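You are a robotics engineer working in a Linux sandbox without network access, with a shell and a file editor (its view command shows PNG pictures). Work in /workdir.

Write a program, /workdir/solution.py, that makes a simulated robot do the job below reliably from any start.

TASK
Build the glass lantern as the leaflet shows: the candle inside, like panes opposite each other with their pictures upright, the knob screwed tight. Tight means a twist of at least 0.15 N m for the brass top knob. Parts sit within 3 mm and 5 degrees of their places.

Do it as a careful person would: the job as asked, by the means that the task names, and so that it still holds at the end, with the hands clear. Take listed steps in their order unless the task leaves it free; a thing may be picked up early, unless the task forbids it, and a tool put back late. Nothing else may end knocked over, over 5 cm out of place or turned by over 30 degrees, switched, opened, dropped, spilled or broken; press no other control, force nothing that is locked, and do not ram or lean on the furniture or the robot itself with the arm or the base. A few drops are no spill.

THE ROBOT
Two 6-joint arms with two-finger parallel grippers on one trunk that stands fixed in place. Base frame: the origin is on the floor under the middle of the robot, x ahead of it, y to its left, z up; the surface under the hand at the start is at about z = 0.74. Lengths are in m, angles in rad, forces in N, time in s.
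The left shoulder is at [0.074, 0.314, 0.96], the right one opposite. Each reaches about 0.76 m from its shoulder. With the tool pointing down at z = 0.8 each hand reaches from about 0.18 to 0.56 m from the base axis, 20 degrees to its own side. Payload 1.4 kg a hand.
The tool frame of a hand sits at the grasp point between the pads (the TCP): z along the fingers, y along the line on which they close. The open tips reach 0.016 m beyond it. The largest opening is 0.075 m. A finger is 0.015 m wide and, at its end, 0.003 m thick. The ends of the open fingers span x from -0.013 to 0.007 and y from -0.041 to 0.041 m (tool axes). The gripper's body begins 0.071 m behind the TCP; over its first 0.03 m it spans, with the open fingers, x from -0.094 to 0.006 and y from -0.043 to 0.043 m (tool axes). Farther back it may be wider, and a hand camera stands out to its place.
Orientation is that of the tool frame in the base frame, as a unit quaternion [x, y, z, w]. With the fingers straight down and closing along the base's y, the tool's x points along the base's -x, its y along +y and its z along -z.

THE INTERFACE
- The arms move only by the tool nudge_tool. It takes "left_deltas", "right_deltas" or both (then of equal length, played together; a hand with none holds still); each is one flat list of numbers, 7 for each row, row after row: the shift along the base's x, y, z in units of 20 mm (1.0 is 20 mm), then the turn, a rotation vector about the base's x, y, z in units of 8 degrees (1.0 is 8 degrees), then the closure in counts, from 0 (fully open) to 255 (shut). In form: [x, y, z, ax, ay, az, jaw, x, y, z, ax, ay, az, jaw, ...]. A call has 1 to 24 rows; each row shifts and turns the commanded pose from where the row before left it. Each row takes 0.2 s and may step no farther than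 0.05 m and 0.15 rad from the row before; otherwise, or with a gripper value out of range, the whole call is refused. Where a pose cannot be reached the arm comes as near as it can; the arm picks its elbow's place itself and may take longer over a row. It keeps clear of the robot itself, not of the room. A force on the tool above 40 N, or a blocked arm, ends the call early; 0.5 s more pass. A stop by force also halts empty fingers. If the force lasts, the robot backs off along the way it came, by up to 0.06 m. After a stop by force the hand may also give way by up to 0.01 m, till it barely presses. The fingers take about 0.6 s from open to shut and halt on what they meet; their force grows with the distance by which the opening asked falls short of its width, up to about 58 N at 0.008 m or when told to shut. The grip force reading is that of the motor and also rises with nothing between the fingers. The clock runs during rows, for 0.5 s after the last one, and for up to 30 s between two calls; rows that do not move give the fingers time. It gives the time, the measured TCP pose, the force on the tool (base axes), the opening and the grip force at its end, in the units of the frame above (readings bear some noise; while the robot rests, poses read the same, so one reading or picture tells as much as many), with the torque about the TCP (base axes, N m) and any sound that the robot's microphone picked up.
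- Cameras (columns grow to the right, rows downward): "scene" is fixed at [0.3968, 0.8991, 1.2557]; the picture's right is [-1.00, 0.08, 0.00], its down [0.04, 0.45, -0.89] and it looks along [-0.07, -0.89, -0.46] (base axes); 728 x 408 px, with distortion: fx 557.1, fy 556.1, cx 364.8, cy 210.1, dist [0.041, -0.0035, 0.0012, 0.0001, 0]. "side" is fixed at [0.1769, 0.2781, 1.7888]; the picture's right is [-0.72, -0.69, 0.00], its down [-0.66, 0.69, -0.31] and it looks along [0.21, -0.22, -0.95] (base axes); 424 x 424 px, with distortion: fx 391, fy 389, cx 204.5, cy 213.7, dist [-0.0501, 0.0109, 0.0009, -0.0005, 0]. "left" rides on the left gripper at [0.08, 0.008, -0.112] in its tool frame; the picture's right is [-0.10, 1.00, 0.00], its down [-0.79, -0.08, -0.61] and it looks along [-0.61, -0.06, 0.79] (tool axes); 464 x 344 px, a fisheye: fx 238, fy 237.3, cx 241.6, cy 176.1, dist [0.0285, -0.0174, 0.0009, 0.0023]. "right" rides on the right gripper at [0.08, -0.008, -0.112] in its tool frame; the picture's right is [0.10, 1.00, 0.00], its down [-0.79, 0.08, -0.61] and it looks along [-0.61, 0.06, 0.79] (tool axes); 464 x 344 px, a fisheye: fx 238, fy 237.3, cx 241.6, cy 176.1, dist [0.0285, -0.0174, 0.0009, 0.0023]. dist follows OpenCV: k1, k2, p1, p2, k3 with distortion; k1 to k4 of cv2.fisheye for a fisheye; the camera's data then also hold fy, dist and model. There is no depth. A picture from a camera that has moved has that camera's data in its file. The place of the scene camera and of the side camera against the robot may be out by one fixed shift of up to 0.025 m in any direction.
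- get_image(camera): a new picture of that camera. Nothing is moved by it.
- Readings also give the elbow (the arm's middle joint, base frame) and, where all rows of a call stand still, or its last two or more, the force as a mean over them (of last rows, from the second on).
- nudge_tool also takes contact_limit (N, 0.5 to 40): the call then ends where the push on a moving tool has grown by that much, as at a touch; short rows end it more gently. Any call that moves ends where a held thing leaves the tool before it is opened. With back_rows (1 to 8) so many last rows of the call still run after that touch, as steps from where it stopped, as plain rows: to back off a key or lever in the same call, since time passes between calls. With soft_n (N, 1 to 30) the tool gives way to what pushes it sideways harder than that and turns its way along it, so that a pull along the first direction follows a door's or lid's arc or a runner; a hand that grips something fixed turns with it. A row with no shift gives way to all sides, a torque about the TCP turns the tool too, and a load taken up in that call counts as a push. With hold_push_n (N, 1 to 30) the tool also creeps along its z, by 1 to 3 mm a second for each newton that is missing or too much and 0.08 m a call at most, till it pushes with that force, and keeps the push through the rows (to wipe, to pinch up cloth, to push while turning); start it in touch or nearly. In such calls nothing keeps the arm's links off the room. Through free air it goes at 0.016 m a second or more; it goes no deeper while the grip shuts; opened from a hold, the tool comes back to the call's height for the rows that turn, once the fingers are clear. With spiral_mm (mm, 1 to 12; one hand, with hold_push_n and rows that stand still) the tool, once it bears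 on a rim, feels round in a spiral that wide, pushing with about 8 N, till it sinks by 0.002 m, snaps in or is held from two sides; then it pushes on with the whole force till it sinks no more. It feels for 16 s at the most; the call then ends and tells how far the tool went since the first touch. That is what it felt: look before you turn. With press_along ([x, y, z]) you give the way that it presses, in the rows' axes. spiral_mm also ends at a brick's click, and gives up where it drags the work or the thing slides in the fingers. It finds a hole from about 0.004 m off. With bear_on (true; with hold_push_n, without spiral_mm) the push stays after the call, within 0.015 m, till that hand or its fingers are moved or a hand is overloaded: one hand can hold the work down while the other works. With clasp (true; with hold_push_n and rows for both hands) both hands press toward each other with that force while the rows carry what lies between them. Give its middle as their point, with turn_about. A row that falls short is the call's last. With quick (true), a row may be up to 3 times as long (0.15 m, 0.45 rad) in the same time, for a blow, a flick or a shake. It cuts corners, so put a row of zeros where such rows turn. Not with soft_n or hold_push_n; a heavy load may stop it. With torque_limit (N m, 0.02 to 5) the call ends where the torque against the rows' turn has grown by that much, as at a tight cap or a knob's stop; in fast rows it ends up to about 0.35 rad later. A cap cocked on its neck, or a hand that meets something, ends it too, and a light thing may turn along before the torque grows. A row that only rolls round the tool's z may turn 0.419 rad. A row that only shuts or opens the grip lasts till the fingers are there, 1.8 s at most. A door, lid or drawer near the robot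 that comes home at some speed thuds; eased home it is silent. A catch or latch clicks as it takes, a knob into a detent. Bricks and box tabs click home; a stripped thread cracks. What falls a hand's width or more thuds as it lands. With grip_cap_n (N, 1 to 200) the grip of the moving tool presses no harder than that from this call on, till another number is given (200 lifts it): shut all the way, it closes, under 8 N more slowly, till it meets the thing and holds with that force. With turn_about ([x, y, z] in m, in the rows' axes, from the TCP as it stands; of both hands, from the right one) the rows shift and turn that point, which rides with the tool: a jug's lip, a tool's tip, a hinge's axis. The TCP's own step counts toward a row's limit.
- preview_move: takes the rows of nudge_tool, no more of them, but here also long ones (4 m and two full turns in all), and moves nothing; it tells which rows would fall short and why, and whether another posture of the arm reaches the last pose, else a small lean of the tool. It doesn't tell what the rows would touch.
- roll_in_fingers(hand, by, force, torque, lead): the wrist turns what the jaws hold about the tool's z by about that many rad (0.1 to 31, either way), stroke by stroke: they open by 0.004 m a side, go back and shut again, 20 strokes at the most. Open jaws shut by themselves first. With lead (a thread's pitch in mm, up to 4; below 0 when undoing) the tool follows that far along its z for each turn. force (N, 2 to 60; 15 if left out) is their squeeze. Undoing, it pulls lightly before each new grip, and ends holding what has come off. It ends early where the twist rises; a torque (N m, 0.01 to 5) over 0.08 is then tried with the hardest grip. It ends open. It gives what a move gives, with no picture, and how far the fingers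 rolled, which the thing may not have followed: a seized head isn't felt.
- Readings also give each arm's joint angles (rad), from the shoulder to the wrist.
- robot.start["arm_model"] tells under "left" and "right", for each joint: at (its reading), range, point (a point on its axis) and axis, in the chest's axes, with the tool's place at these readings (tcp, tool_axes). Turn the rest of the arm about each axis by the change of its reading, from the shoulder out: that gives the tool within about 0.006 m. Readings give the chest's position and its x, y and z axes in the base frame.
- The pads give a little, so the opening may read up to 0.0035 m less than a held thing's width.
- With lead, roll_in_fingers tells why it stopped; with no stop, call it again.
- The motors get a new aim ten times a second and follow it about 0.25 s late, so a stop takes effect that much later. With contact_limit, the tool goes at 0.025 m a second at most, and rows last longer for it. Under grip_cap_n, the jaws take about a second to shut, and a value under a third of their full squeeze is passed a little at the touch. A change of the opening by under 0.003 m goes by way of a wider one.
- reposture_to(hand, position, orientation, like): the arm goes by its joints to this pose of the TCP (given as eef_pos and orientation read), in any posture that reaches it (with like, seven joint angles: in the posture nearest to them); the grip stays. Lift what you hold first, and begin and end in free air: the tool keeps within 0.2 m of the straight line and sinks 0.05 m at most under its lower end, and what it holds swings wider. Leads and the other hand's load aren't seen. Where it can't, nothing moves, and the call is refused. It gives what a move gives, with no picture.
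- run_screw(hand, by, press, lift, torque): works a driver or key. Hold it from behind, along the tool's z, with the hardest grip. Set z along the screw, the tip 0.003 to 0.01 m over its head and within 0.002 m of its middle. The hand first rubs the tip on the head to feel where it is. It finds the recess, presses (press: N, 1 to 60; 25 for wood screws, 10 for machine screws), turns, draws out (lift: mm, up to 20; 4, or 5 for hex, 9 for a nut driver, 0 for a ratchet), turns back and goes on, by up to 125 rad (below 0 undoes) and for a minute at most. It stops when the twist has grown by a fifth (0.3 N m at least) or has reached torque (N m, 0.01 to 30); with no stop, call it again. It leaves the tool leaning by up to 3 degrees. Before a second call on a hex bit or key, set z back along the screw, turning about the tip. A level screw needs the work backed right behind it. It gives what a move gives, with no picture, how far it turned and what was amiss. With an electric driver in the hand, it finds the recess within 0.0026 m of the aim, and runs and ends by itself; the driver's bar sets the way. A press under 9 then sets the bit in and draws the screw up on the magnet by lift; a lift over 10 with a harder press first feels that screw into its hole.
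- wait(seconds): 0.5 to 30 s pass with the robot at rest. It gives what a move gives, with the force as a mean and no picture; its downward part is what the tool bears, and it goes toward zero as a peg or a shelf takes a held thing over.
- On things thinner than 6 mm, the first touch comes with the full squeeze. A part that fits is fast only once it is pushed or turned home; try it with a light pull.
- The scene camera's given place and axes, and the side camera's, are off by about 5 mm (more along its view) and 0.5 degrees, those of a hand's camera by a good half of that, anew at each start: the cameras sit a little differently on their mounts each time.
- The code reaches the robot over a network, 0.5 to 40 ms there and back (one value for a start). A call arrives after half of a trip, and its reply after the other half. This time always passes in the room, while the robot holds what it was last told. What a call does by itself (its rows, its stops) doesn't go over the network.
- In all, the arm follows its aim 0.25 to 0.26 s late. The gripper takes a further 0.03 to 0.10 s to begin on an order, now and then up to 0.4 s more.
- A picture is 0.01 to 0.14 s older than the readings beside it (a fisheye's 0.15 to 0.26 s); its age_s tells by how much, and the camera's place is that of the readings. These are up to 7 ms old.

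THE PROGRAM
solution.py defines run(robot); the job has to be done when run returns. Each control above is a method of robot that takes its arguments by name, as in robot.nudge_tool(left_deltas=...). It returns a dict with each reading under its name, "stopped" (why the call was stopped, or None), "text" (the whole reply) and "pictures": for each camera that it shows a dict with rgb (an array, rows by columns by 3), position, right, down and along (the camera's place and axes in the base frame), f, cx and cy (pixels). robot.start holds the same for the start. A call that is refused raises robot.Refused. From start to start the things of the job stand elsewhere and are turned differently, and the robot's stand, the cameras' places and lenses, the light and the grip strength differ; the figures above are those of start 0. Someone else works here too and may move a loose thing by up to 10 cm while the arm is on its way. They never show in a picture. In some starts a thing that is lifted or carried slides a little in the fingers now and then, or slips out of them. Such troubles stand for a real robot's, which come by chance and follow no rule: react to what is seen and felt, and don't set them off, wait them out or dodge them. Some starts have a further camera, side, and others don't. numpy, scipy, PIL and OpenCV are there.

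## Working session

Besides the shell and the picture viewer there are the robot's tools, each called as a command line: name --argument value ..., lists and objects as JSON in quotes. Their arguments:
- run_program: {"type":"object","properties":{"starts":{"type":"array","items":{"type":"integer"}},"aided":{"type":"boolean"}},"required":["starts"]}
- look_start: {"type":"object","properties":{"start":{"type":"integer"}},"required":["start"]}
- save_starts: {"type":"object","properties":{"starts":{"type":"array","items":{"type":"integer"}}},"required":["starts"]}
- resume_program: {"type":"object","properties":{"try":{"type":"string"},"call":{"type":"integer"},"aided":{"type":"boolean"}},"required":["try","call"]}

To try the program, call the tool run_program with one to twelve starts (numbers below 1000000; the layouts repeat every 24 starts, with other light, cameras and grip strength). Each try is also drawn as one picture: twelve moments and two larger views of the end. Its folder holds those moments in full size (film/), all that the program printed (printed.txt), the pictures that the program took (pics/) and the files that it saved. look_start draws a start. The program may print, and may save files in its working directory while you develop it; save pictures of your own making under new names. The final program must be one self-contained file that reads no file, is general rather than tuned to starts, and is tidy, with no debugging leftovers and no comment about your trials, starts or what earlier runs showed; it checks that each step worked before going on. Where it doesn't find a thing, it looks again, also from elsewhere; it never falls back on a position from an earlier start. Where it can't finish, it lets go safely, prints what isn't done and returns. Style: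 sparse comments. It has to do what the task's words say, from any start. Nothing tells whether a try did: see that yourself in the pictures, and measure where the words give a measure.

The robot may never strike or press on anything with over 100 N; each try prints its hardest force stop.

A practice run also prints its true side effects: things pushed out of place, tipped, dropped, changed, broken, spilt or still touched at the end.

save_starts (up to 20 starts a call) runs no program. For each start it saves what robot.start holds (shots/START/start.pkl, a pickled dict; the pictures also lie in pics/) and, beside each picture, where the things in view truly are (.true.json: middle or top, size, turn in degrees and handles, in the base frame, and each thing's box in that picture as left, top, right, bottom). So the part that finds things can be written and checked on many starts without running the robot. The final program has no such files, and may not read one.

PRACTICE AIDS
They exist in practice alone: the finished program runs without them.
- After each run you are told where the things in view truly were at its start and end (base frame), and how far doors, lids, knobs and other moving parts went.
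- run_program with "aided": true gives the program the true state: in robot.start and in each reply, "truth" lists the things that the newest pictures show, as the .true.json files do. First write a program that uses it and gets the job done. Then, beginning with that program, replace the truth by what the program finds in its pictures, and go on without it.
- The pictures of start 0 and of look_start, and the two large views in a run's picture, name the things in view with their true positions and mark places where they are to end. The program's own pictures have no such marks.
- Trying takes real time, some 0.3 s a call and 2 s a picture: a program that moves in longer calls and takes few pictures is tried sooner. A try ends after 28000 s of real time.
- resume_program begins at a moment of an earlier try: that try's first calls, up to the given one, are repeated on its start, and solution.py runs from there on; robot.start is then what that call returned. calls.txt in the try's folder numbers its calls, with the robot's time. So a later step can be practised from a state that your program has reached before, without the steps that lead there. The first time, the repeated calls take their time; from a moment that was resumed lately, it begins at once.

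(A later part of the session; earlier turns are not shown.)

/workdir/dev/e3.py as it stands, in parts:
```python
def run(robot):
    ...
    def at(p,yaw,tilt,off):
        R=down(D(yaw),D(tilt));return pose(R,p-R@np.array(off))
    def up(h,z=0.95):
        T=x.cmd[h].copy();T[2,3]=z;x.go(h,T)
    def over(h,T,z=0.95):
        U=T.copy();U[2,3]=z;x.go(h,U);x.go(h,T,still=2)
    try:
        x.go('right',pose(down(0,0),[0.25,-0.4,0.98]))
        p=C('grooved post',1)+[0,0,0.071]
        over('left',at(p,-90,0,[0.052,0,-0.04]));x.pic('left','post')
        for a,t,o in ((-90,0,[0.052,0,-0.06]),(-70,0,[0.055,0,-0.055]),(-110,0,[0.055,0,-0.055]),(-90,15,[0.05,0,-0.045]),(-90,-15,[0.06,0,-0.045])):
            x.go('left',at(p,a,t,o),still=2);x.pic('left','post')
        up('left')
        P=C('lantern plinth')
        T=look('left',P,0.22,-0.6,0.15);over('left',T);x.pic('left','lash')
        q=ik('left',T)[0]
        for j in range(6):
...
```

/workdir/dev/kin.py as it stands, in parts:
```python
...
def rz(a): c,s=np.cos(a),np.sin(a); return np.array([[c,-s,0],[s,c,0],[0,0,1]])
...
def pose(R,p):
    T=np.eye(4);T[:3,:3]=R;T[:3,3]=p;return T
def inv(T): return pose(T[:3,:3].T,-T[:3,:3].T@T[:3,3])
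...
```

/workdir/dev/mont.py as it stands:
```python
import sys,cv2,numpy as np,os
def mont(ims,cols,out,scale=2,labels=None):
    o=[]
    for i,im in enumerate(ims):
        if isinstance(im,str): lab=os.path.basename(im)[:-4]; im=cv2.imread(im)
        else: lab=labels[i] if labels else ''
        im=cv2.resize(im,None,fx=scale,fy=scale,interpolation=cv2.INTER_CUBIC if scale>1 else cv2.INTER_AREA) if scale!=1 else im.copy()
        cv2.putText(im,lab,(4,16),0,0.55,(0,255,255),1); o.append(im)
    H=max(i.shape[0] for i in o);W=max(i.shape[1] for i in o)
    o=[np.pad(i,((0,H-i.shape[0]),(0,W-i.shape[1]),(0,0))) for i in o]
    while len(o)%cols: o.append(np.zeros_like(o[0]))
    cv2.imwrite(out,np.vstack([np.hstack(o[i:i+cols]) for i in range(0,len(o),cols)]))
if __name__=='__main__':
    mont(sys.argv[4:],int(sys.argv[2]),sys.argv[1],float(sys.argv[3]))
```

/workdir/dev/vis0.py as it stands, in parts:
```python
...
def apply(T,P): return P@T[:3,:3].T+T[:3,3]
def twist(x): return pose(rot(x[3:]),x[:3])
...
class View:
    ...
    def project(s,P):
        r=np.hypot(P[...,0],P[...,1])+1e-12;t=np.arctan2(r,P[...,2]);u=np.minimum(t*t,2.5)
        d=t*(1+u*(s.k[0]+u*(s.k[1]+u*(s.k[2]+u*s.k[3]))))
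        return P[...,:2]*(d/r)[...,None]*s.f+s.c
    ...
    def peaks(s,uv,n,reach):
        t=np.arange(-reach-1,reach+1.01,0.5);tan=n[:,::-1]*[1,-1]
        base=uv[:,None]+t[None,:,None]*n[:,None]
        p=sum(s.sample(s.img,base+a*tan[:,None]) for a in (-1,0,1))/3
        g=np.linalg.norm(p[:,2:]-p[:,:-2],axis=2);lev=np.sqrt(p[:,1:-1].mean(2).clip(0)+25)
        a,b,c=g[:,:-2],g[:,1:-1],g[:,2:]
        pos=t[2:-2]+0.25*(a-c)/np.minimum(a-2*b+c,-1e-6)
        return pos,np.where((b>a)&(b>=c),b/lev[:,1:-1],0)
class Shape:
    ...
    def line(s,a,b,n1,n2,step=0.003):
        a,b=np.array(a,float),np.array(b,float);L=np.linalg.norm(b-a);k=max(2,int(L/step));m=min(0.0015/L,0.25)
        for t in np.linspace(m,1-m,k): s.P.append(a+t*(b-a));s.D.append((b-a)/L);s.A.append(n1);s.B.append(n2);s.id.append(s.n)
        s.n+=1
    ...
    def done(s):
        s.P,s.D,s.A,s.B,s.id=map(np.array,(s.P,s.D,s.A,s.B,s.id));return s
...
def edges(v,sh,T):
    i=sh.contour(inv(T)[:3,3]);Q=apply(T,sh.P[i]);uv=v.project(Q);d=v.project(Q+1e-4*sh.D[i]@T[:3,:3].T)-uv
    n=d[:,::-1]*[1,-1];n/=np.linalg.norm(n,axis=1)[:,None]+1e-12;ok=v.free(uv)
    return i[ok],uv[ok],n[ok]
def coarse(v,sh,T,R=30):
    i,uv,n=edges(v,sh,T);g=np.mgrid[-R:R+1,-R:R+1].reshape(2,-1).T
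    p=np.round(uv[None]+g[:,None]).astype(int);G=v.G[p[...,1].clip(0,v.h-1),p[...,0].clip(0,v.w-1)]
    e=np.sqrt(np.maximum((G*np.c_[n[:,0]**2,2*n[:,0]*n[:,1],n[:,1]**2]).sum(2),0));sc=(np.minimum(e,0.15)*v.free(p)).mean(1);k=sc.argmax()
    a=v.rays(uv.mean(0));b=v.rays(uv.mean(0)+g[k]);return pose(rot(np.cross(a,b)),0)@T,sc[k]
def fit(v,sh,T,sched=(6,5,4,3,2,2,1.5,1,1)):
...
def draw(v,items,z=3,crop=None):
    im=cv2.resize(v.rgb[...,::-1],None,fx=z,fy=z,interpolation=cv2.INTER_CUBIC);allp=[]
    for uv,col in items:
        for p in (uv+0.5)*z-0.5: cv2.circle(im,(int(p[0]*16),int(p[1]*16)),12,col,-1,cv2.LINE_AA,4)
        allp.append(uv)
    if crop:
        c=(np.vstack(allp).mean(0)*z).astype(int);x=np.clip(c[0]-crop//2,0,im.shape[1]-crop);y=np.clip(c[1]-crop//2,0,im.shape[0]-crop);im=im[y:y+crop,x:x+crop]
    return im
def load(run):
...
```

View /workdir/v/a.png

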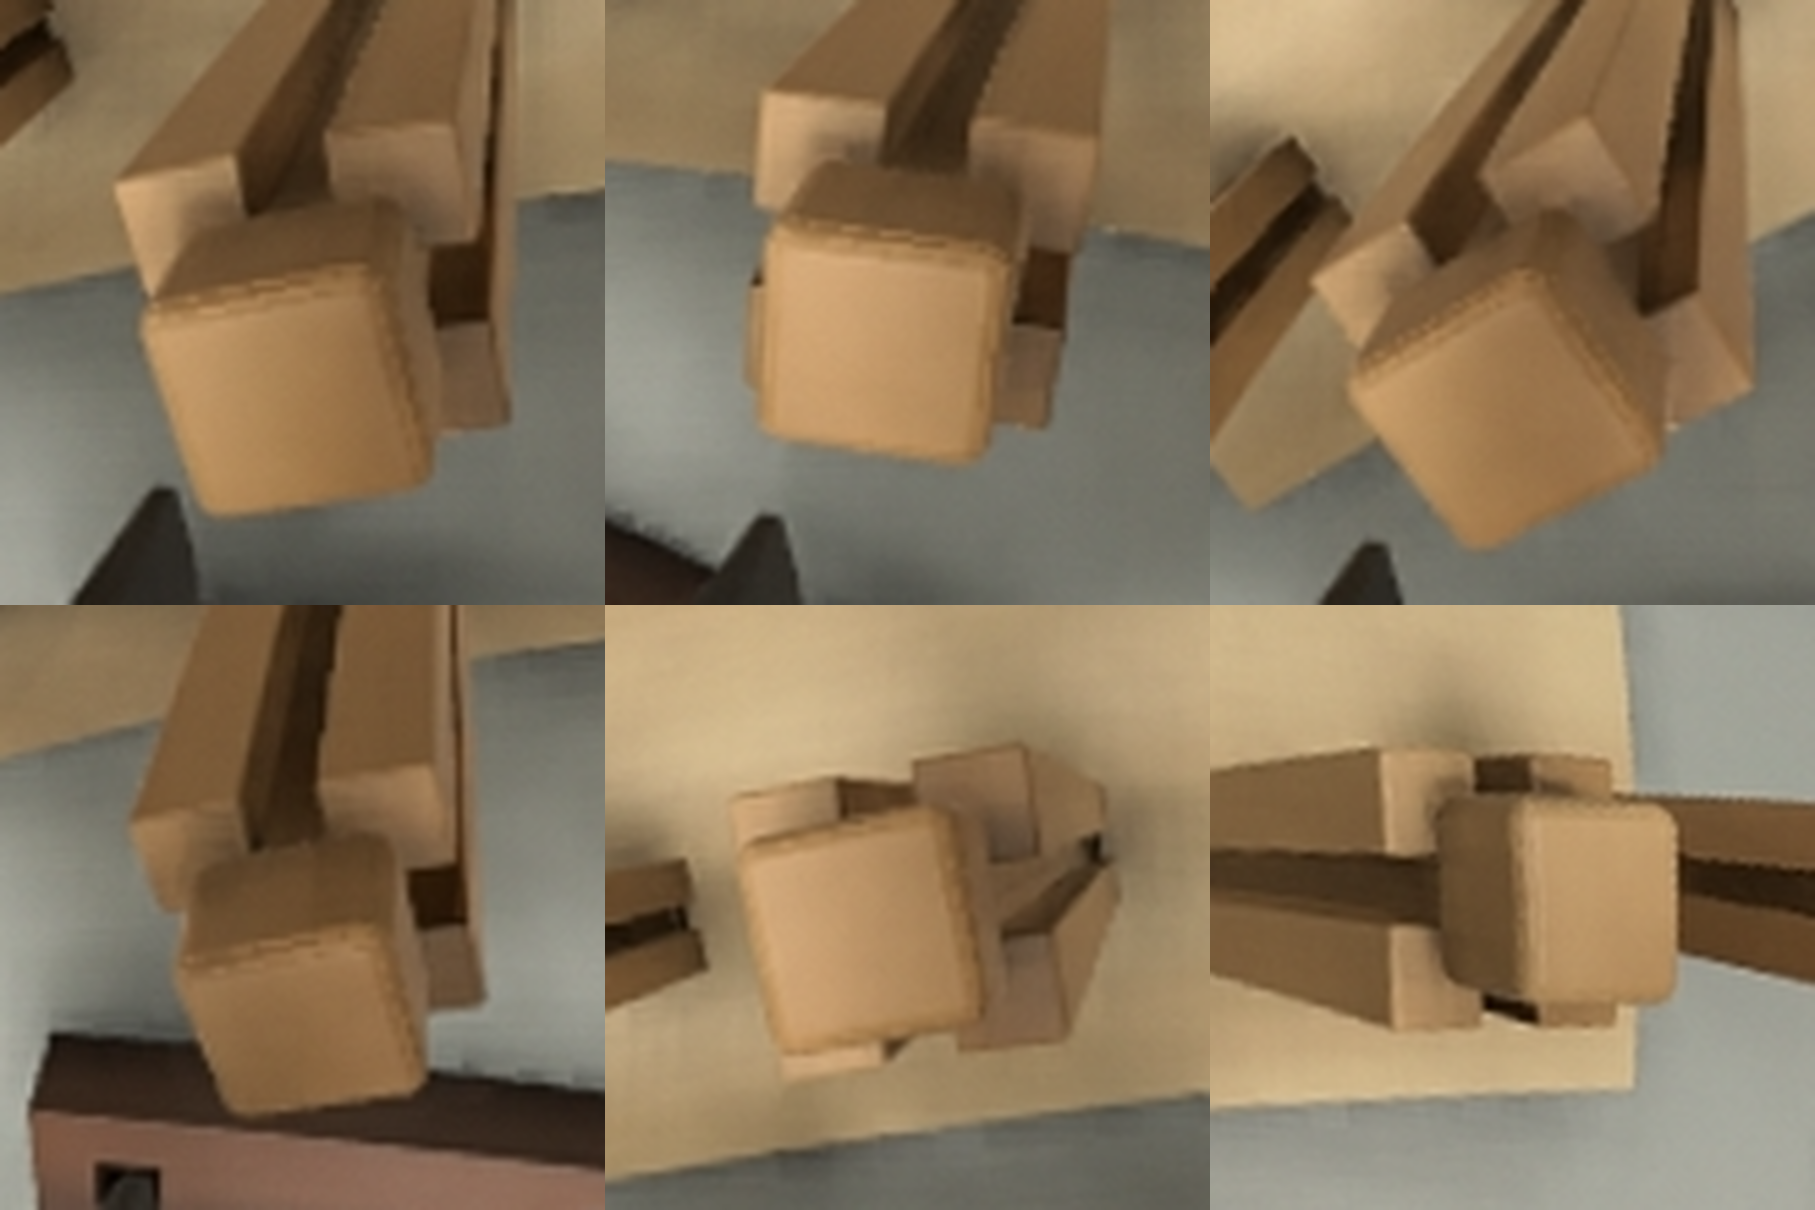

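```bash
cd /workdir; cat > dev/pfit.py <<'E'
from vis0 import *
from mont import mont
np.set_printoptions(precision=2,suppress=True,linewidth=200)
def pfit(vs,Ts,make,p,sched=(3,2,2,1.5,1,1,1),prior=0.003,pose_prior=None):
    p=np.array(p,float);p0=p.copy();n=len(p)
    for sg in sched:
        sh=make(p);dP=[(make(p+1e-6*e).P-sh.P)/1e-6 for e in np.eye(n)]
        A=np.eye(n)/prior**2;B=-A@(p-p0);keep=[];rms=[]
        for v,T in zip(vs,Ts):
            i,uv,nn=edges(v,sh,T);pos,st=v.peaks(uv,nn,int(sg)+2)
            w=np.minimum(st,1.5)*(st>0.2)*np.exp(-0.5*(pos/sg)**2);k=w.argmax(1);ar=np.arange(len(i));r=pos[ar,k];w=np.minimum(st[ar,k],1)*(w[ar,k]>0)/(1+(r/0.5/sg)**2)/0.5**2
            J=[((v.project(apply(T,sh.P[i]+1e-6*d[i]))-uv)*nn).sum(1)/1e-6 for d in dP]+[((v.project(apply(T@twist(1e-6*e),sh.P[i]))-uv)*nn).sum(1)/1e-6 for e in np.eye(6)]
            J=np.array(J).T;H=J.T@(J*w[:,None]);b=J.T@(w*r);H[n:,n:]+=np.diag([1e4]*3+[100]*3)
            K=np.linalg.inv(H[n:,n:]);A+=H[:n,:n]-H[:n,n:]@K@H[n:,:n];B+=b[:n]-H[:n,n:]@K@b[n:];keep.append((K,H[n:,:n],b[n:]));rms.append(np.median(abs(r)))
        x=np.linalg.solve(A,B);p=p+x
        for j,(K,C,b) in enumerate(keep): Ts[j]=Ts[j]@twist(K@(b-C@x))
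    print('p',p*1e3,'sd',np.sqrt(np.diag(np.linalg.inv(A)))*1e3,'med',np.array(rms));return p,Ts
E
cat > /tmp/a.py <<'E'
import sys; sys.path.insert(0,'/workdir/dev')
from pfit import *
vs,th=load('005_start3');vs=vs[:6]
def L(s,a,b,n1,n2,k):
    s.line(a,b,n1,n2,np.linalg.norm(np.subtract(a,b))/(k+.5))
def row(p):
    w,g,t,tl,bl=p;s=Shape();E=np.eye(3)
    for x in (-.096,-.032,.032,.096):
        o=np.array([x,0,0])
        for k in range(4):
            R=rz(k*np.pi/2);P=lambda *a:o+R@a
            L(s,P(w,w,0),P(w,w,-bl),R@E[0],R@E[1],25)
            for m in (1,-1):
                L(s,P(w,m*g,0),P(w,m*g,-bl),R@E[0],R@E[0],25)
                L(s,P(w,m*g,0),P(w,m*w,0),R@E[0],E[2],3)
                L(s,P(w,m*g,0),P(t,m*g,0),E[2],E[2],2)
                L(s,P(w,m*g,-bl),P(w,m*w,-bl),R@E[0],R@E[0],2)
            L(s,P(t-.0002,-t+.001,tl-.0003),P(t-.0002,t-.001,tl-.0003),R@E[0],E[2],5)
            c=P(w,w,0);d=P(g,g,-bl);s.boxes.append((np.minimum(c,d),np.maximum(c,d)))
        s.boxes.append((o+[-t+.0003,-t+.0003,0],o+[t-.0003,t-.0003,tl-.0003]));s.boxes.append((o+[-.004,-.004,-bl],o+[.004,.004,0]))
    s.done();f=s.contour
    def contour(eye):
        i=f(eye);v=eye-s.P[i];top=s.P[i,2]>0.005
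        return i[~top|((v*s.A[i]).sum(1)<0)]
    s.contour=contour
    return s
ps=np.array(sorted(t['centre'] for t in th['grooved post']));c=ps.mean(0);d=ps[3]-ps[0];W=pose(rz(np.arctan2(d[1],d[0])),[c[0],c[1],0.877])
p=[.009,.0023,.006,.011,.119];sh=row(p);Ts=[];print(th['grooved post'][0])
for v in vs:
    best=None
    for dz in (-.01,-.005,0,.005,.01):
      for yaw in (-.06,0,.06):
        T=inv(v.read)@W@pose(rz(yaw),[0,0,dz]);T,sc=coarse(v,sh,T,25);T,H,g,_=fit(v,sh,T,(8,6,5,4,3,2,1.5))
        if best is None or g>best[0]: best=g,T
    Ts.append(best[1]);print(best[0])
p,Ts=pfit(vs,Ts,row,p);sh=row(p)
mont([draw(v,[(edges(v,sh,T)[1],(0,255,0))],2)[:400] for v,T in zip(vs,Ts)],2,'/workdir/v/a.png',1)
E
time python /tmp/a.py
```

```text
{'name': 'grooved post', 'centre': [0.352, 0.24, 0.818], 'size': [0.018, 0.018, 0.142], 'yaw': -90.0, 'tilt': 0, 'foot_top_z': [0.747, 0.889]}
0.9025710419485792
0.9185393258426966
0.9284750337381916
0.5672131147540984
0.5882352941176471
0.7165354330708661
p [  8.9    2.32   5.74  11.06 120.09] sd [0.01 0.01 0.03 0.06 0.19] med [0.15 0.14 0.13 0.51 0.48 0.28]
real	0m17.163s
user	0m16.642s
sys	0m0.263s
```

View /workdir/v/a.png

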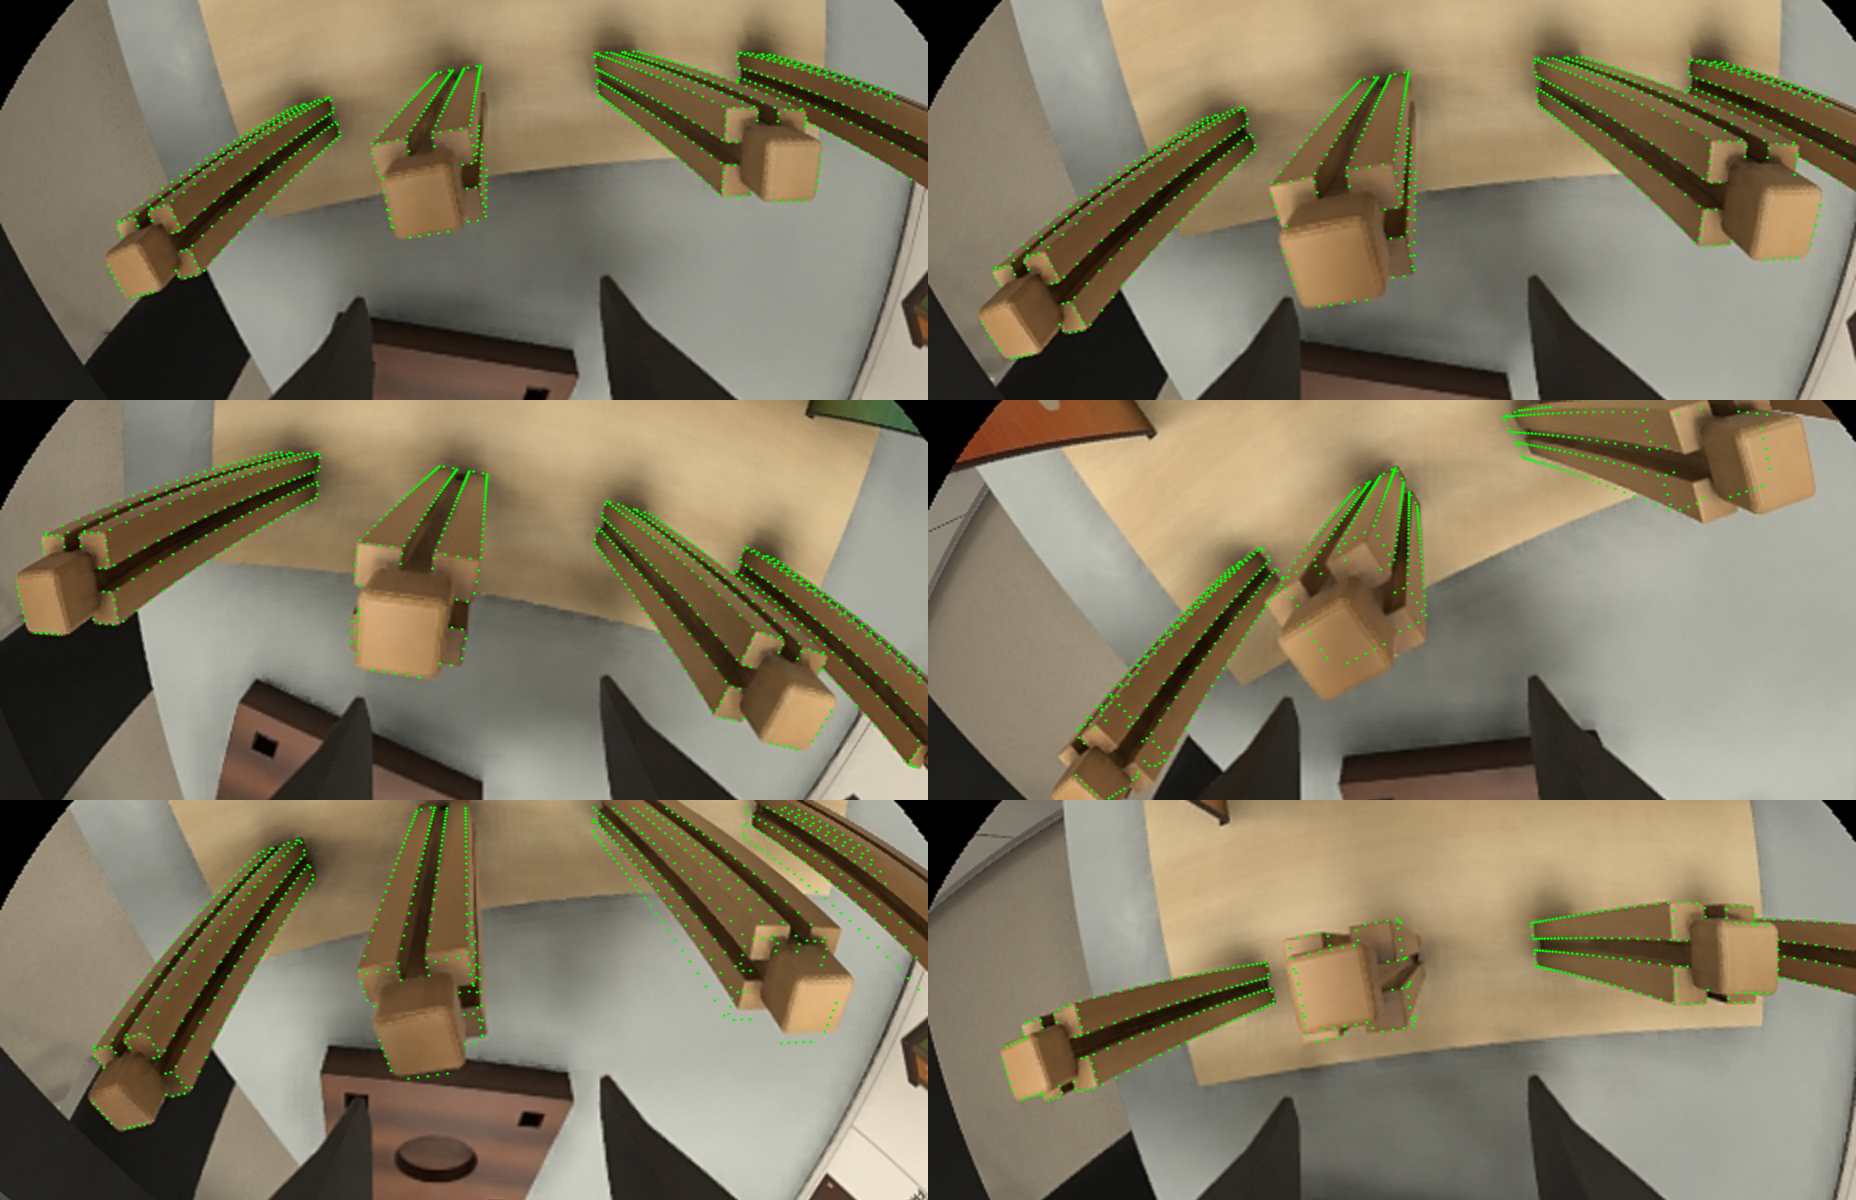

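```bash
cd /workdir; python - <<'E'
s=open('/tmp/a.py').read()
a=s.index('for v in vs:\n    best');b=s.index('p,Ts=pfit')
s=s[:a]+'''v=vs[0];best=None
for dz in (-.01,-.005,0,.005,.01):
  for yaw in (-.06,0,.06):
    T=inv(v.read)@W@pose(rz(yaw),[0,0,dz]);T,sc=coarse(v,sh,T,25);T,H,g,_=fit(v,sh,T,(8,6,5,4,3,2,1.5))
    if best is None or g>best[0]: best=g,T
W=v.read@best[1]
for v in vs:
    T=inv(v.read)@W;T,sc=coarse(v,sh,T,15);T,H,g,_=fit(v,sh,T,(8,6,5,4,3,2,1.5));Ts.append(T);print(g)
'''+s[b:]
open('/tmp/a.py','w').write(s)
E
python /tmp/a.py
cat > /tmp/b.py <<'E'
import sys; sys.path.insert(0,'/workdir/dev')
from vis0 import *
from mont import mont
vs,th=load('005_start3')
ims=[]
for v in vs[19:43]:
    if v.tag=='lantern roof': continue
    c=v.project(apply(inv(v.read),np.array(th[v.tag][0]['centre']))).astype(int)
    u,w=c;im=v.rgb[max(w-55,0):w+55,max(u-55,0):u+55,::-1]
    ims.append(cv2.resize(im,None,fx=3.3,fy=3.3,interpolation=cv2.INTER_LANCZOS4))
mont(ims,5,'/workdir/v/b.png',1)
E
python /tmp/b.py
```

```text
{'name': 'grooved post', 'centre': [0.352, 0.24, 0.818], 'size': [0.018, 0.018, 0.142], 'yaw': -90.0, 'tilt': 0, 'foot_top_z': [0.747, 0.889]}
0.8998646820027063
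0.9205020920502092
0.9244264507422402
0.8790035587188612
0.9525316455696202
0.936768149882904
p [  8.88   2.3    5.83  10.96 120.07] sd [0.01 0.01 0.03 0.05 0.17] med [0.14 0.12 0.11 0.17 0.11 0.16]
```

View /workdir/v/b.png

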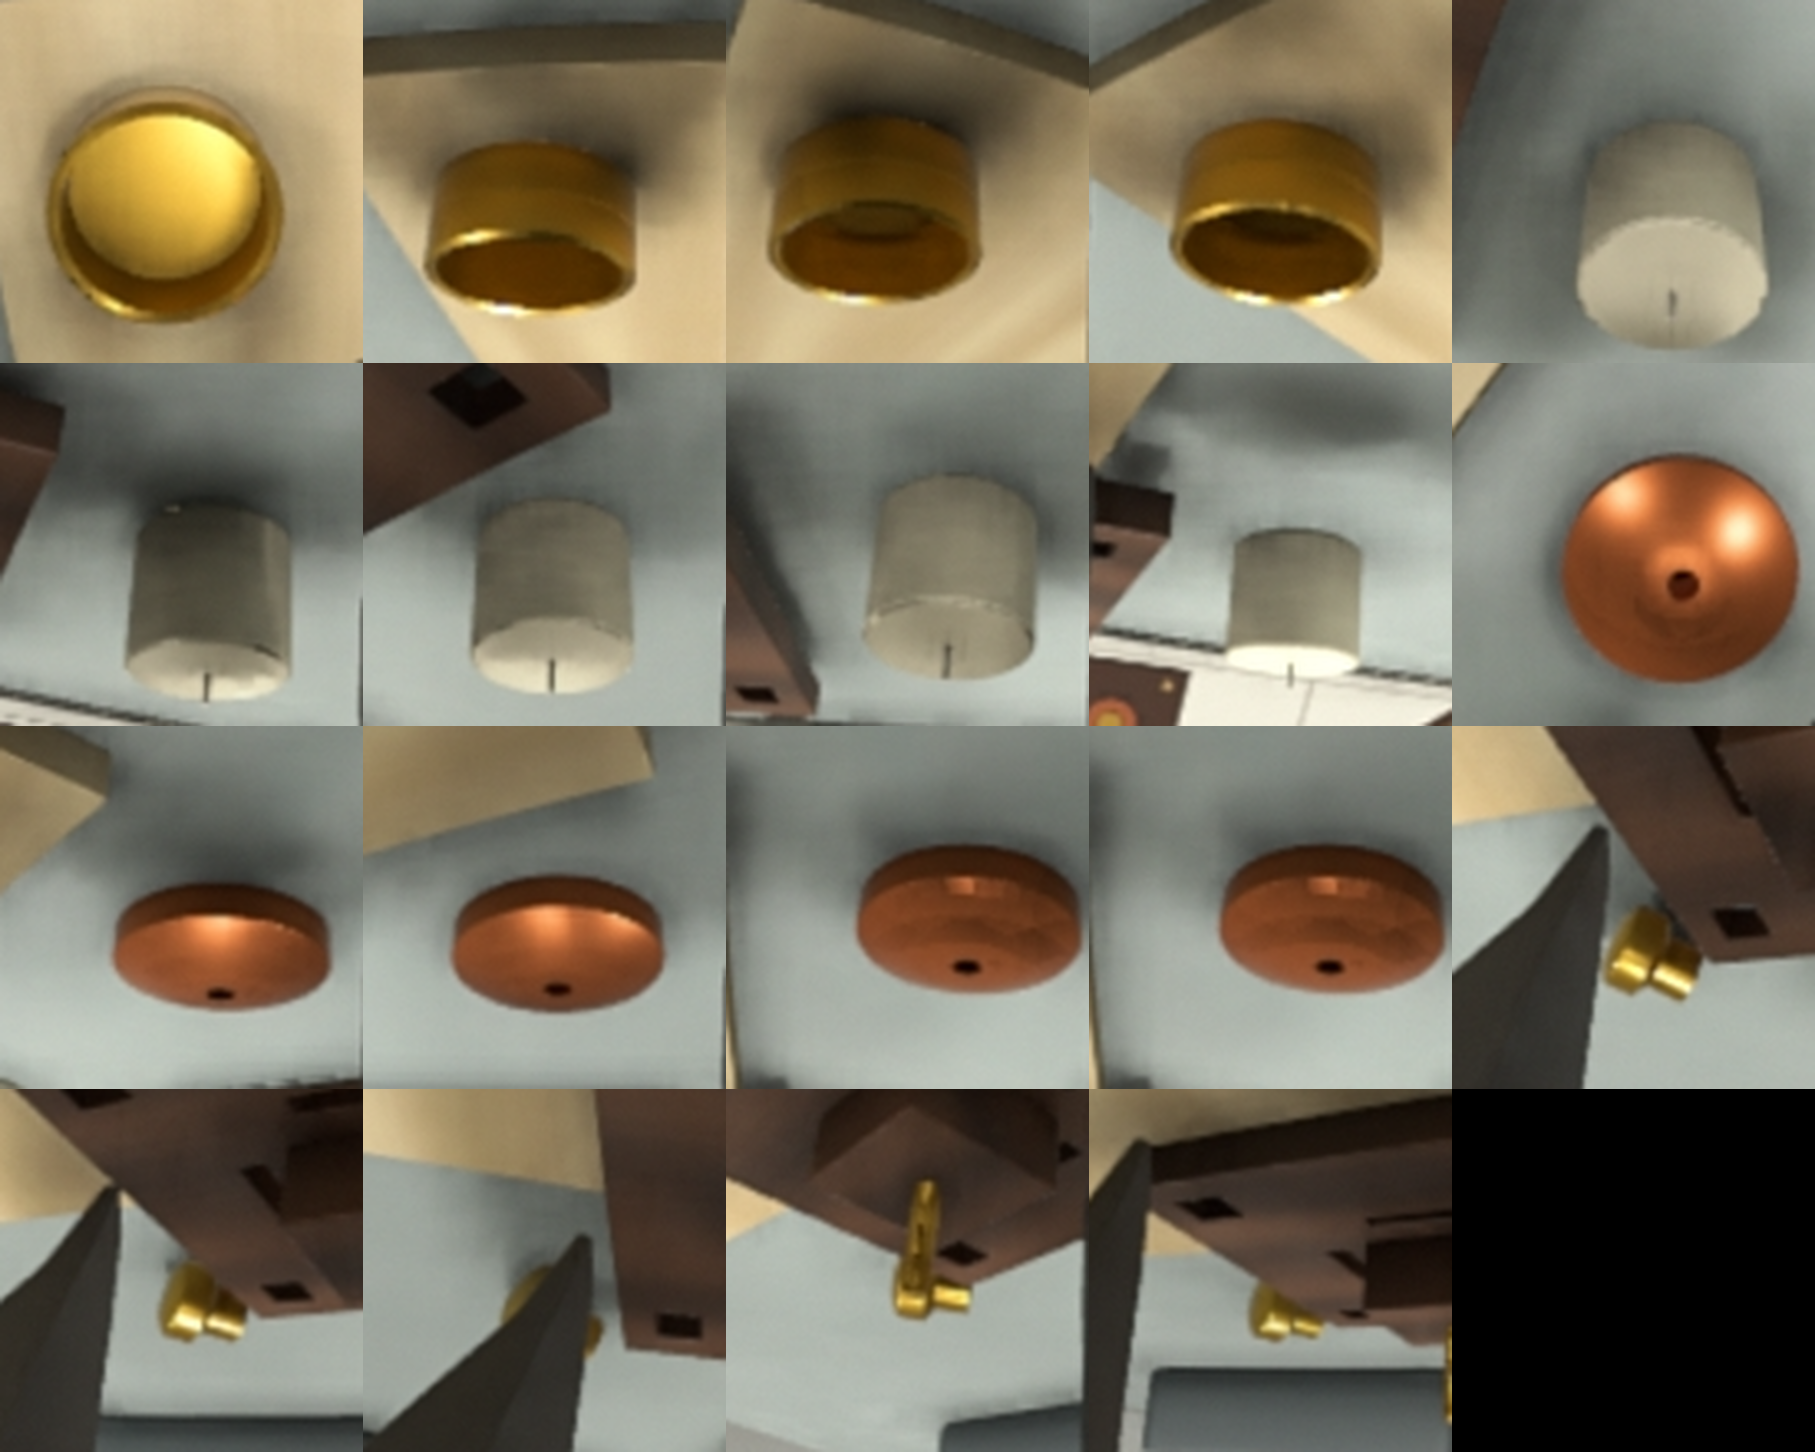

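```bash
cd /workdir; cat > /tmp/b.py <<'E'
import sys; sys.path.insert(0,'/workdir/dev')
from vis0 import *
from mont import mont
vs,th=load('005_start3');v2,t2=load('003_start0')
print([(i,v.tag) for i,v in enumerate(v2)])
ims=[v.rgb[:260,40:420,::-1] for v in vs[33:38]+[v for v in v2 if v.tag in('roof','knob','panes','posts')][1:]]
mont(ims[:12],3,'/workdir/v/b.png',1.6)
E
python /tmp/b.py
```

```text
[(0, ''), (1, 'posts'), (2, 'posts'), (3, 'posts'), (4, 'panes'), (5, 'plinth'), (6, 'plinth'), (7, 'leaflet'), (8, 'leaflet'), (9, 'cup'), (10, 'jaw'), (11, 'jaw'), (12, 'jaw'), (13, 'all'), (14, 'cowl'), (15, 'roof'), (16, 'roof'), (17, 'leaflet'), (18, 'knob')]
```

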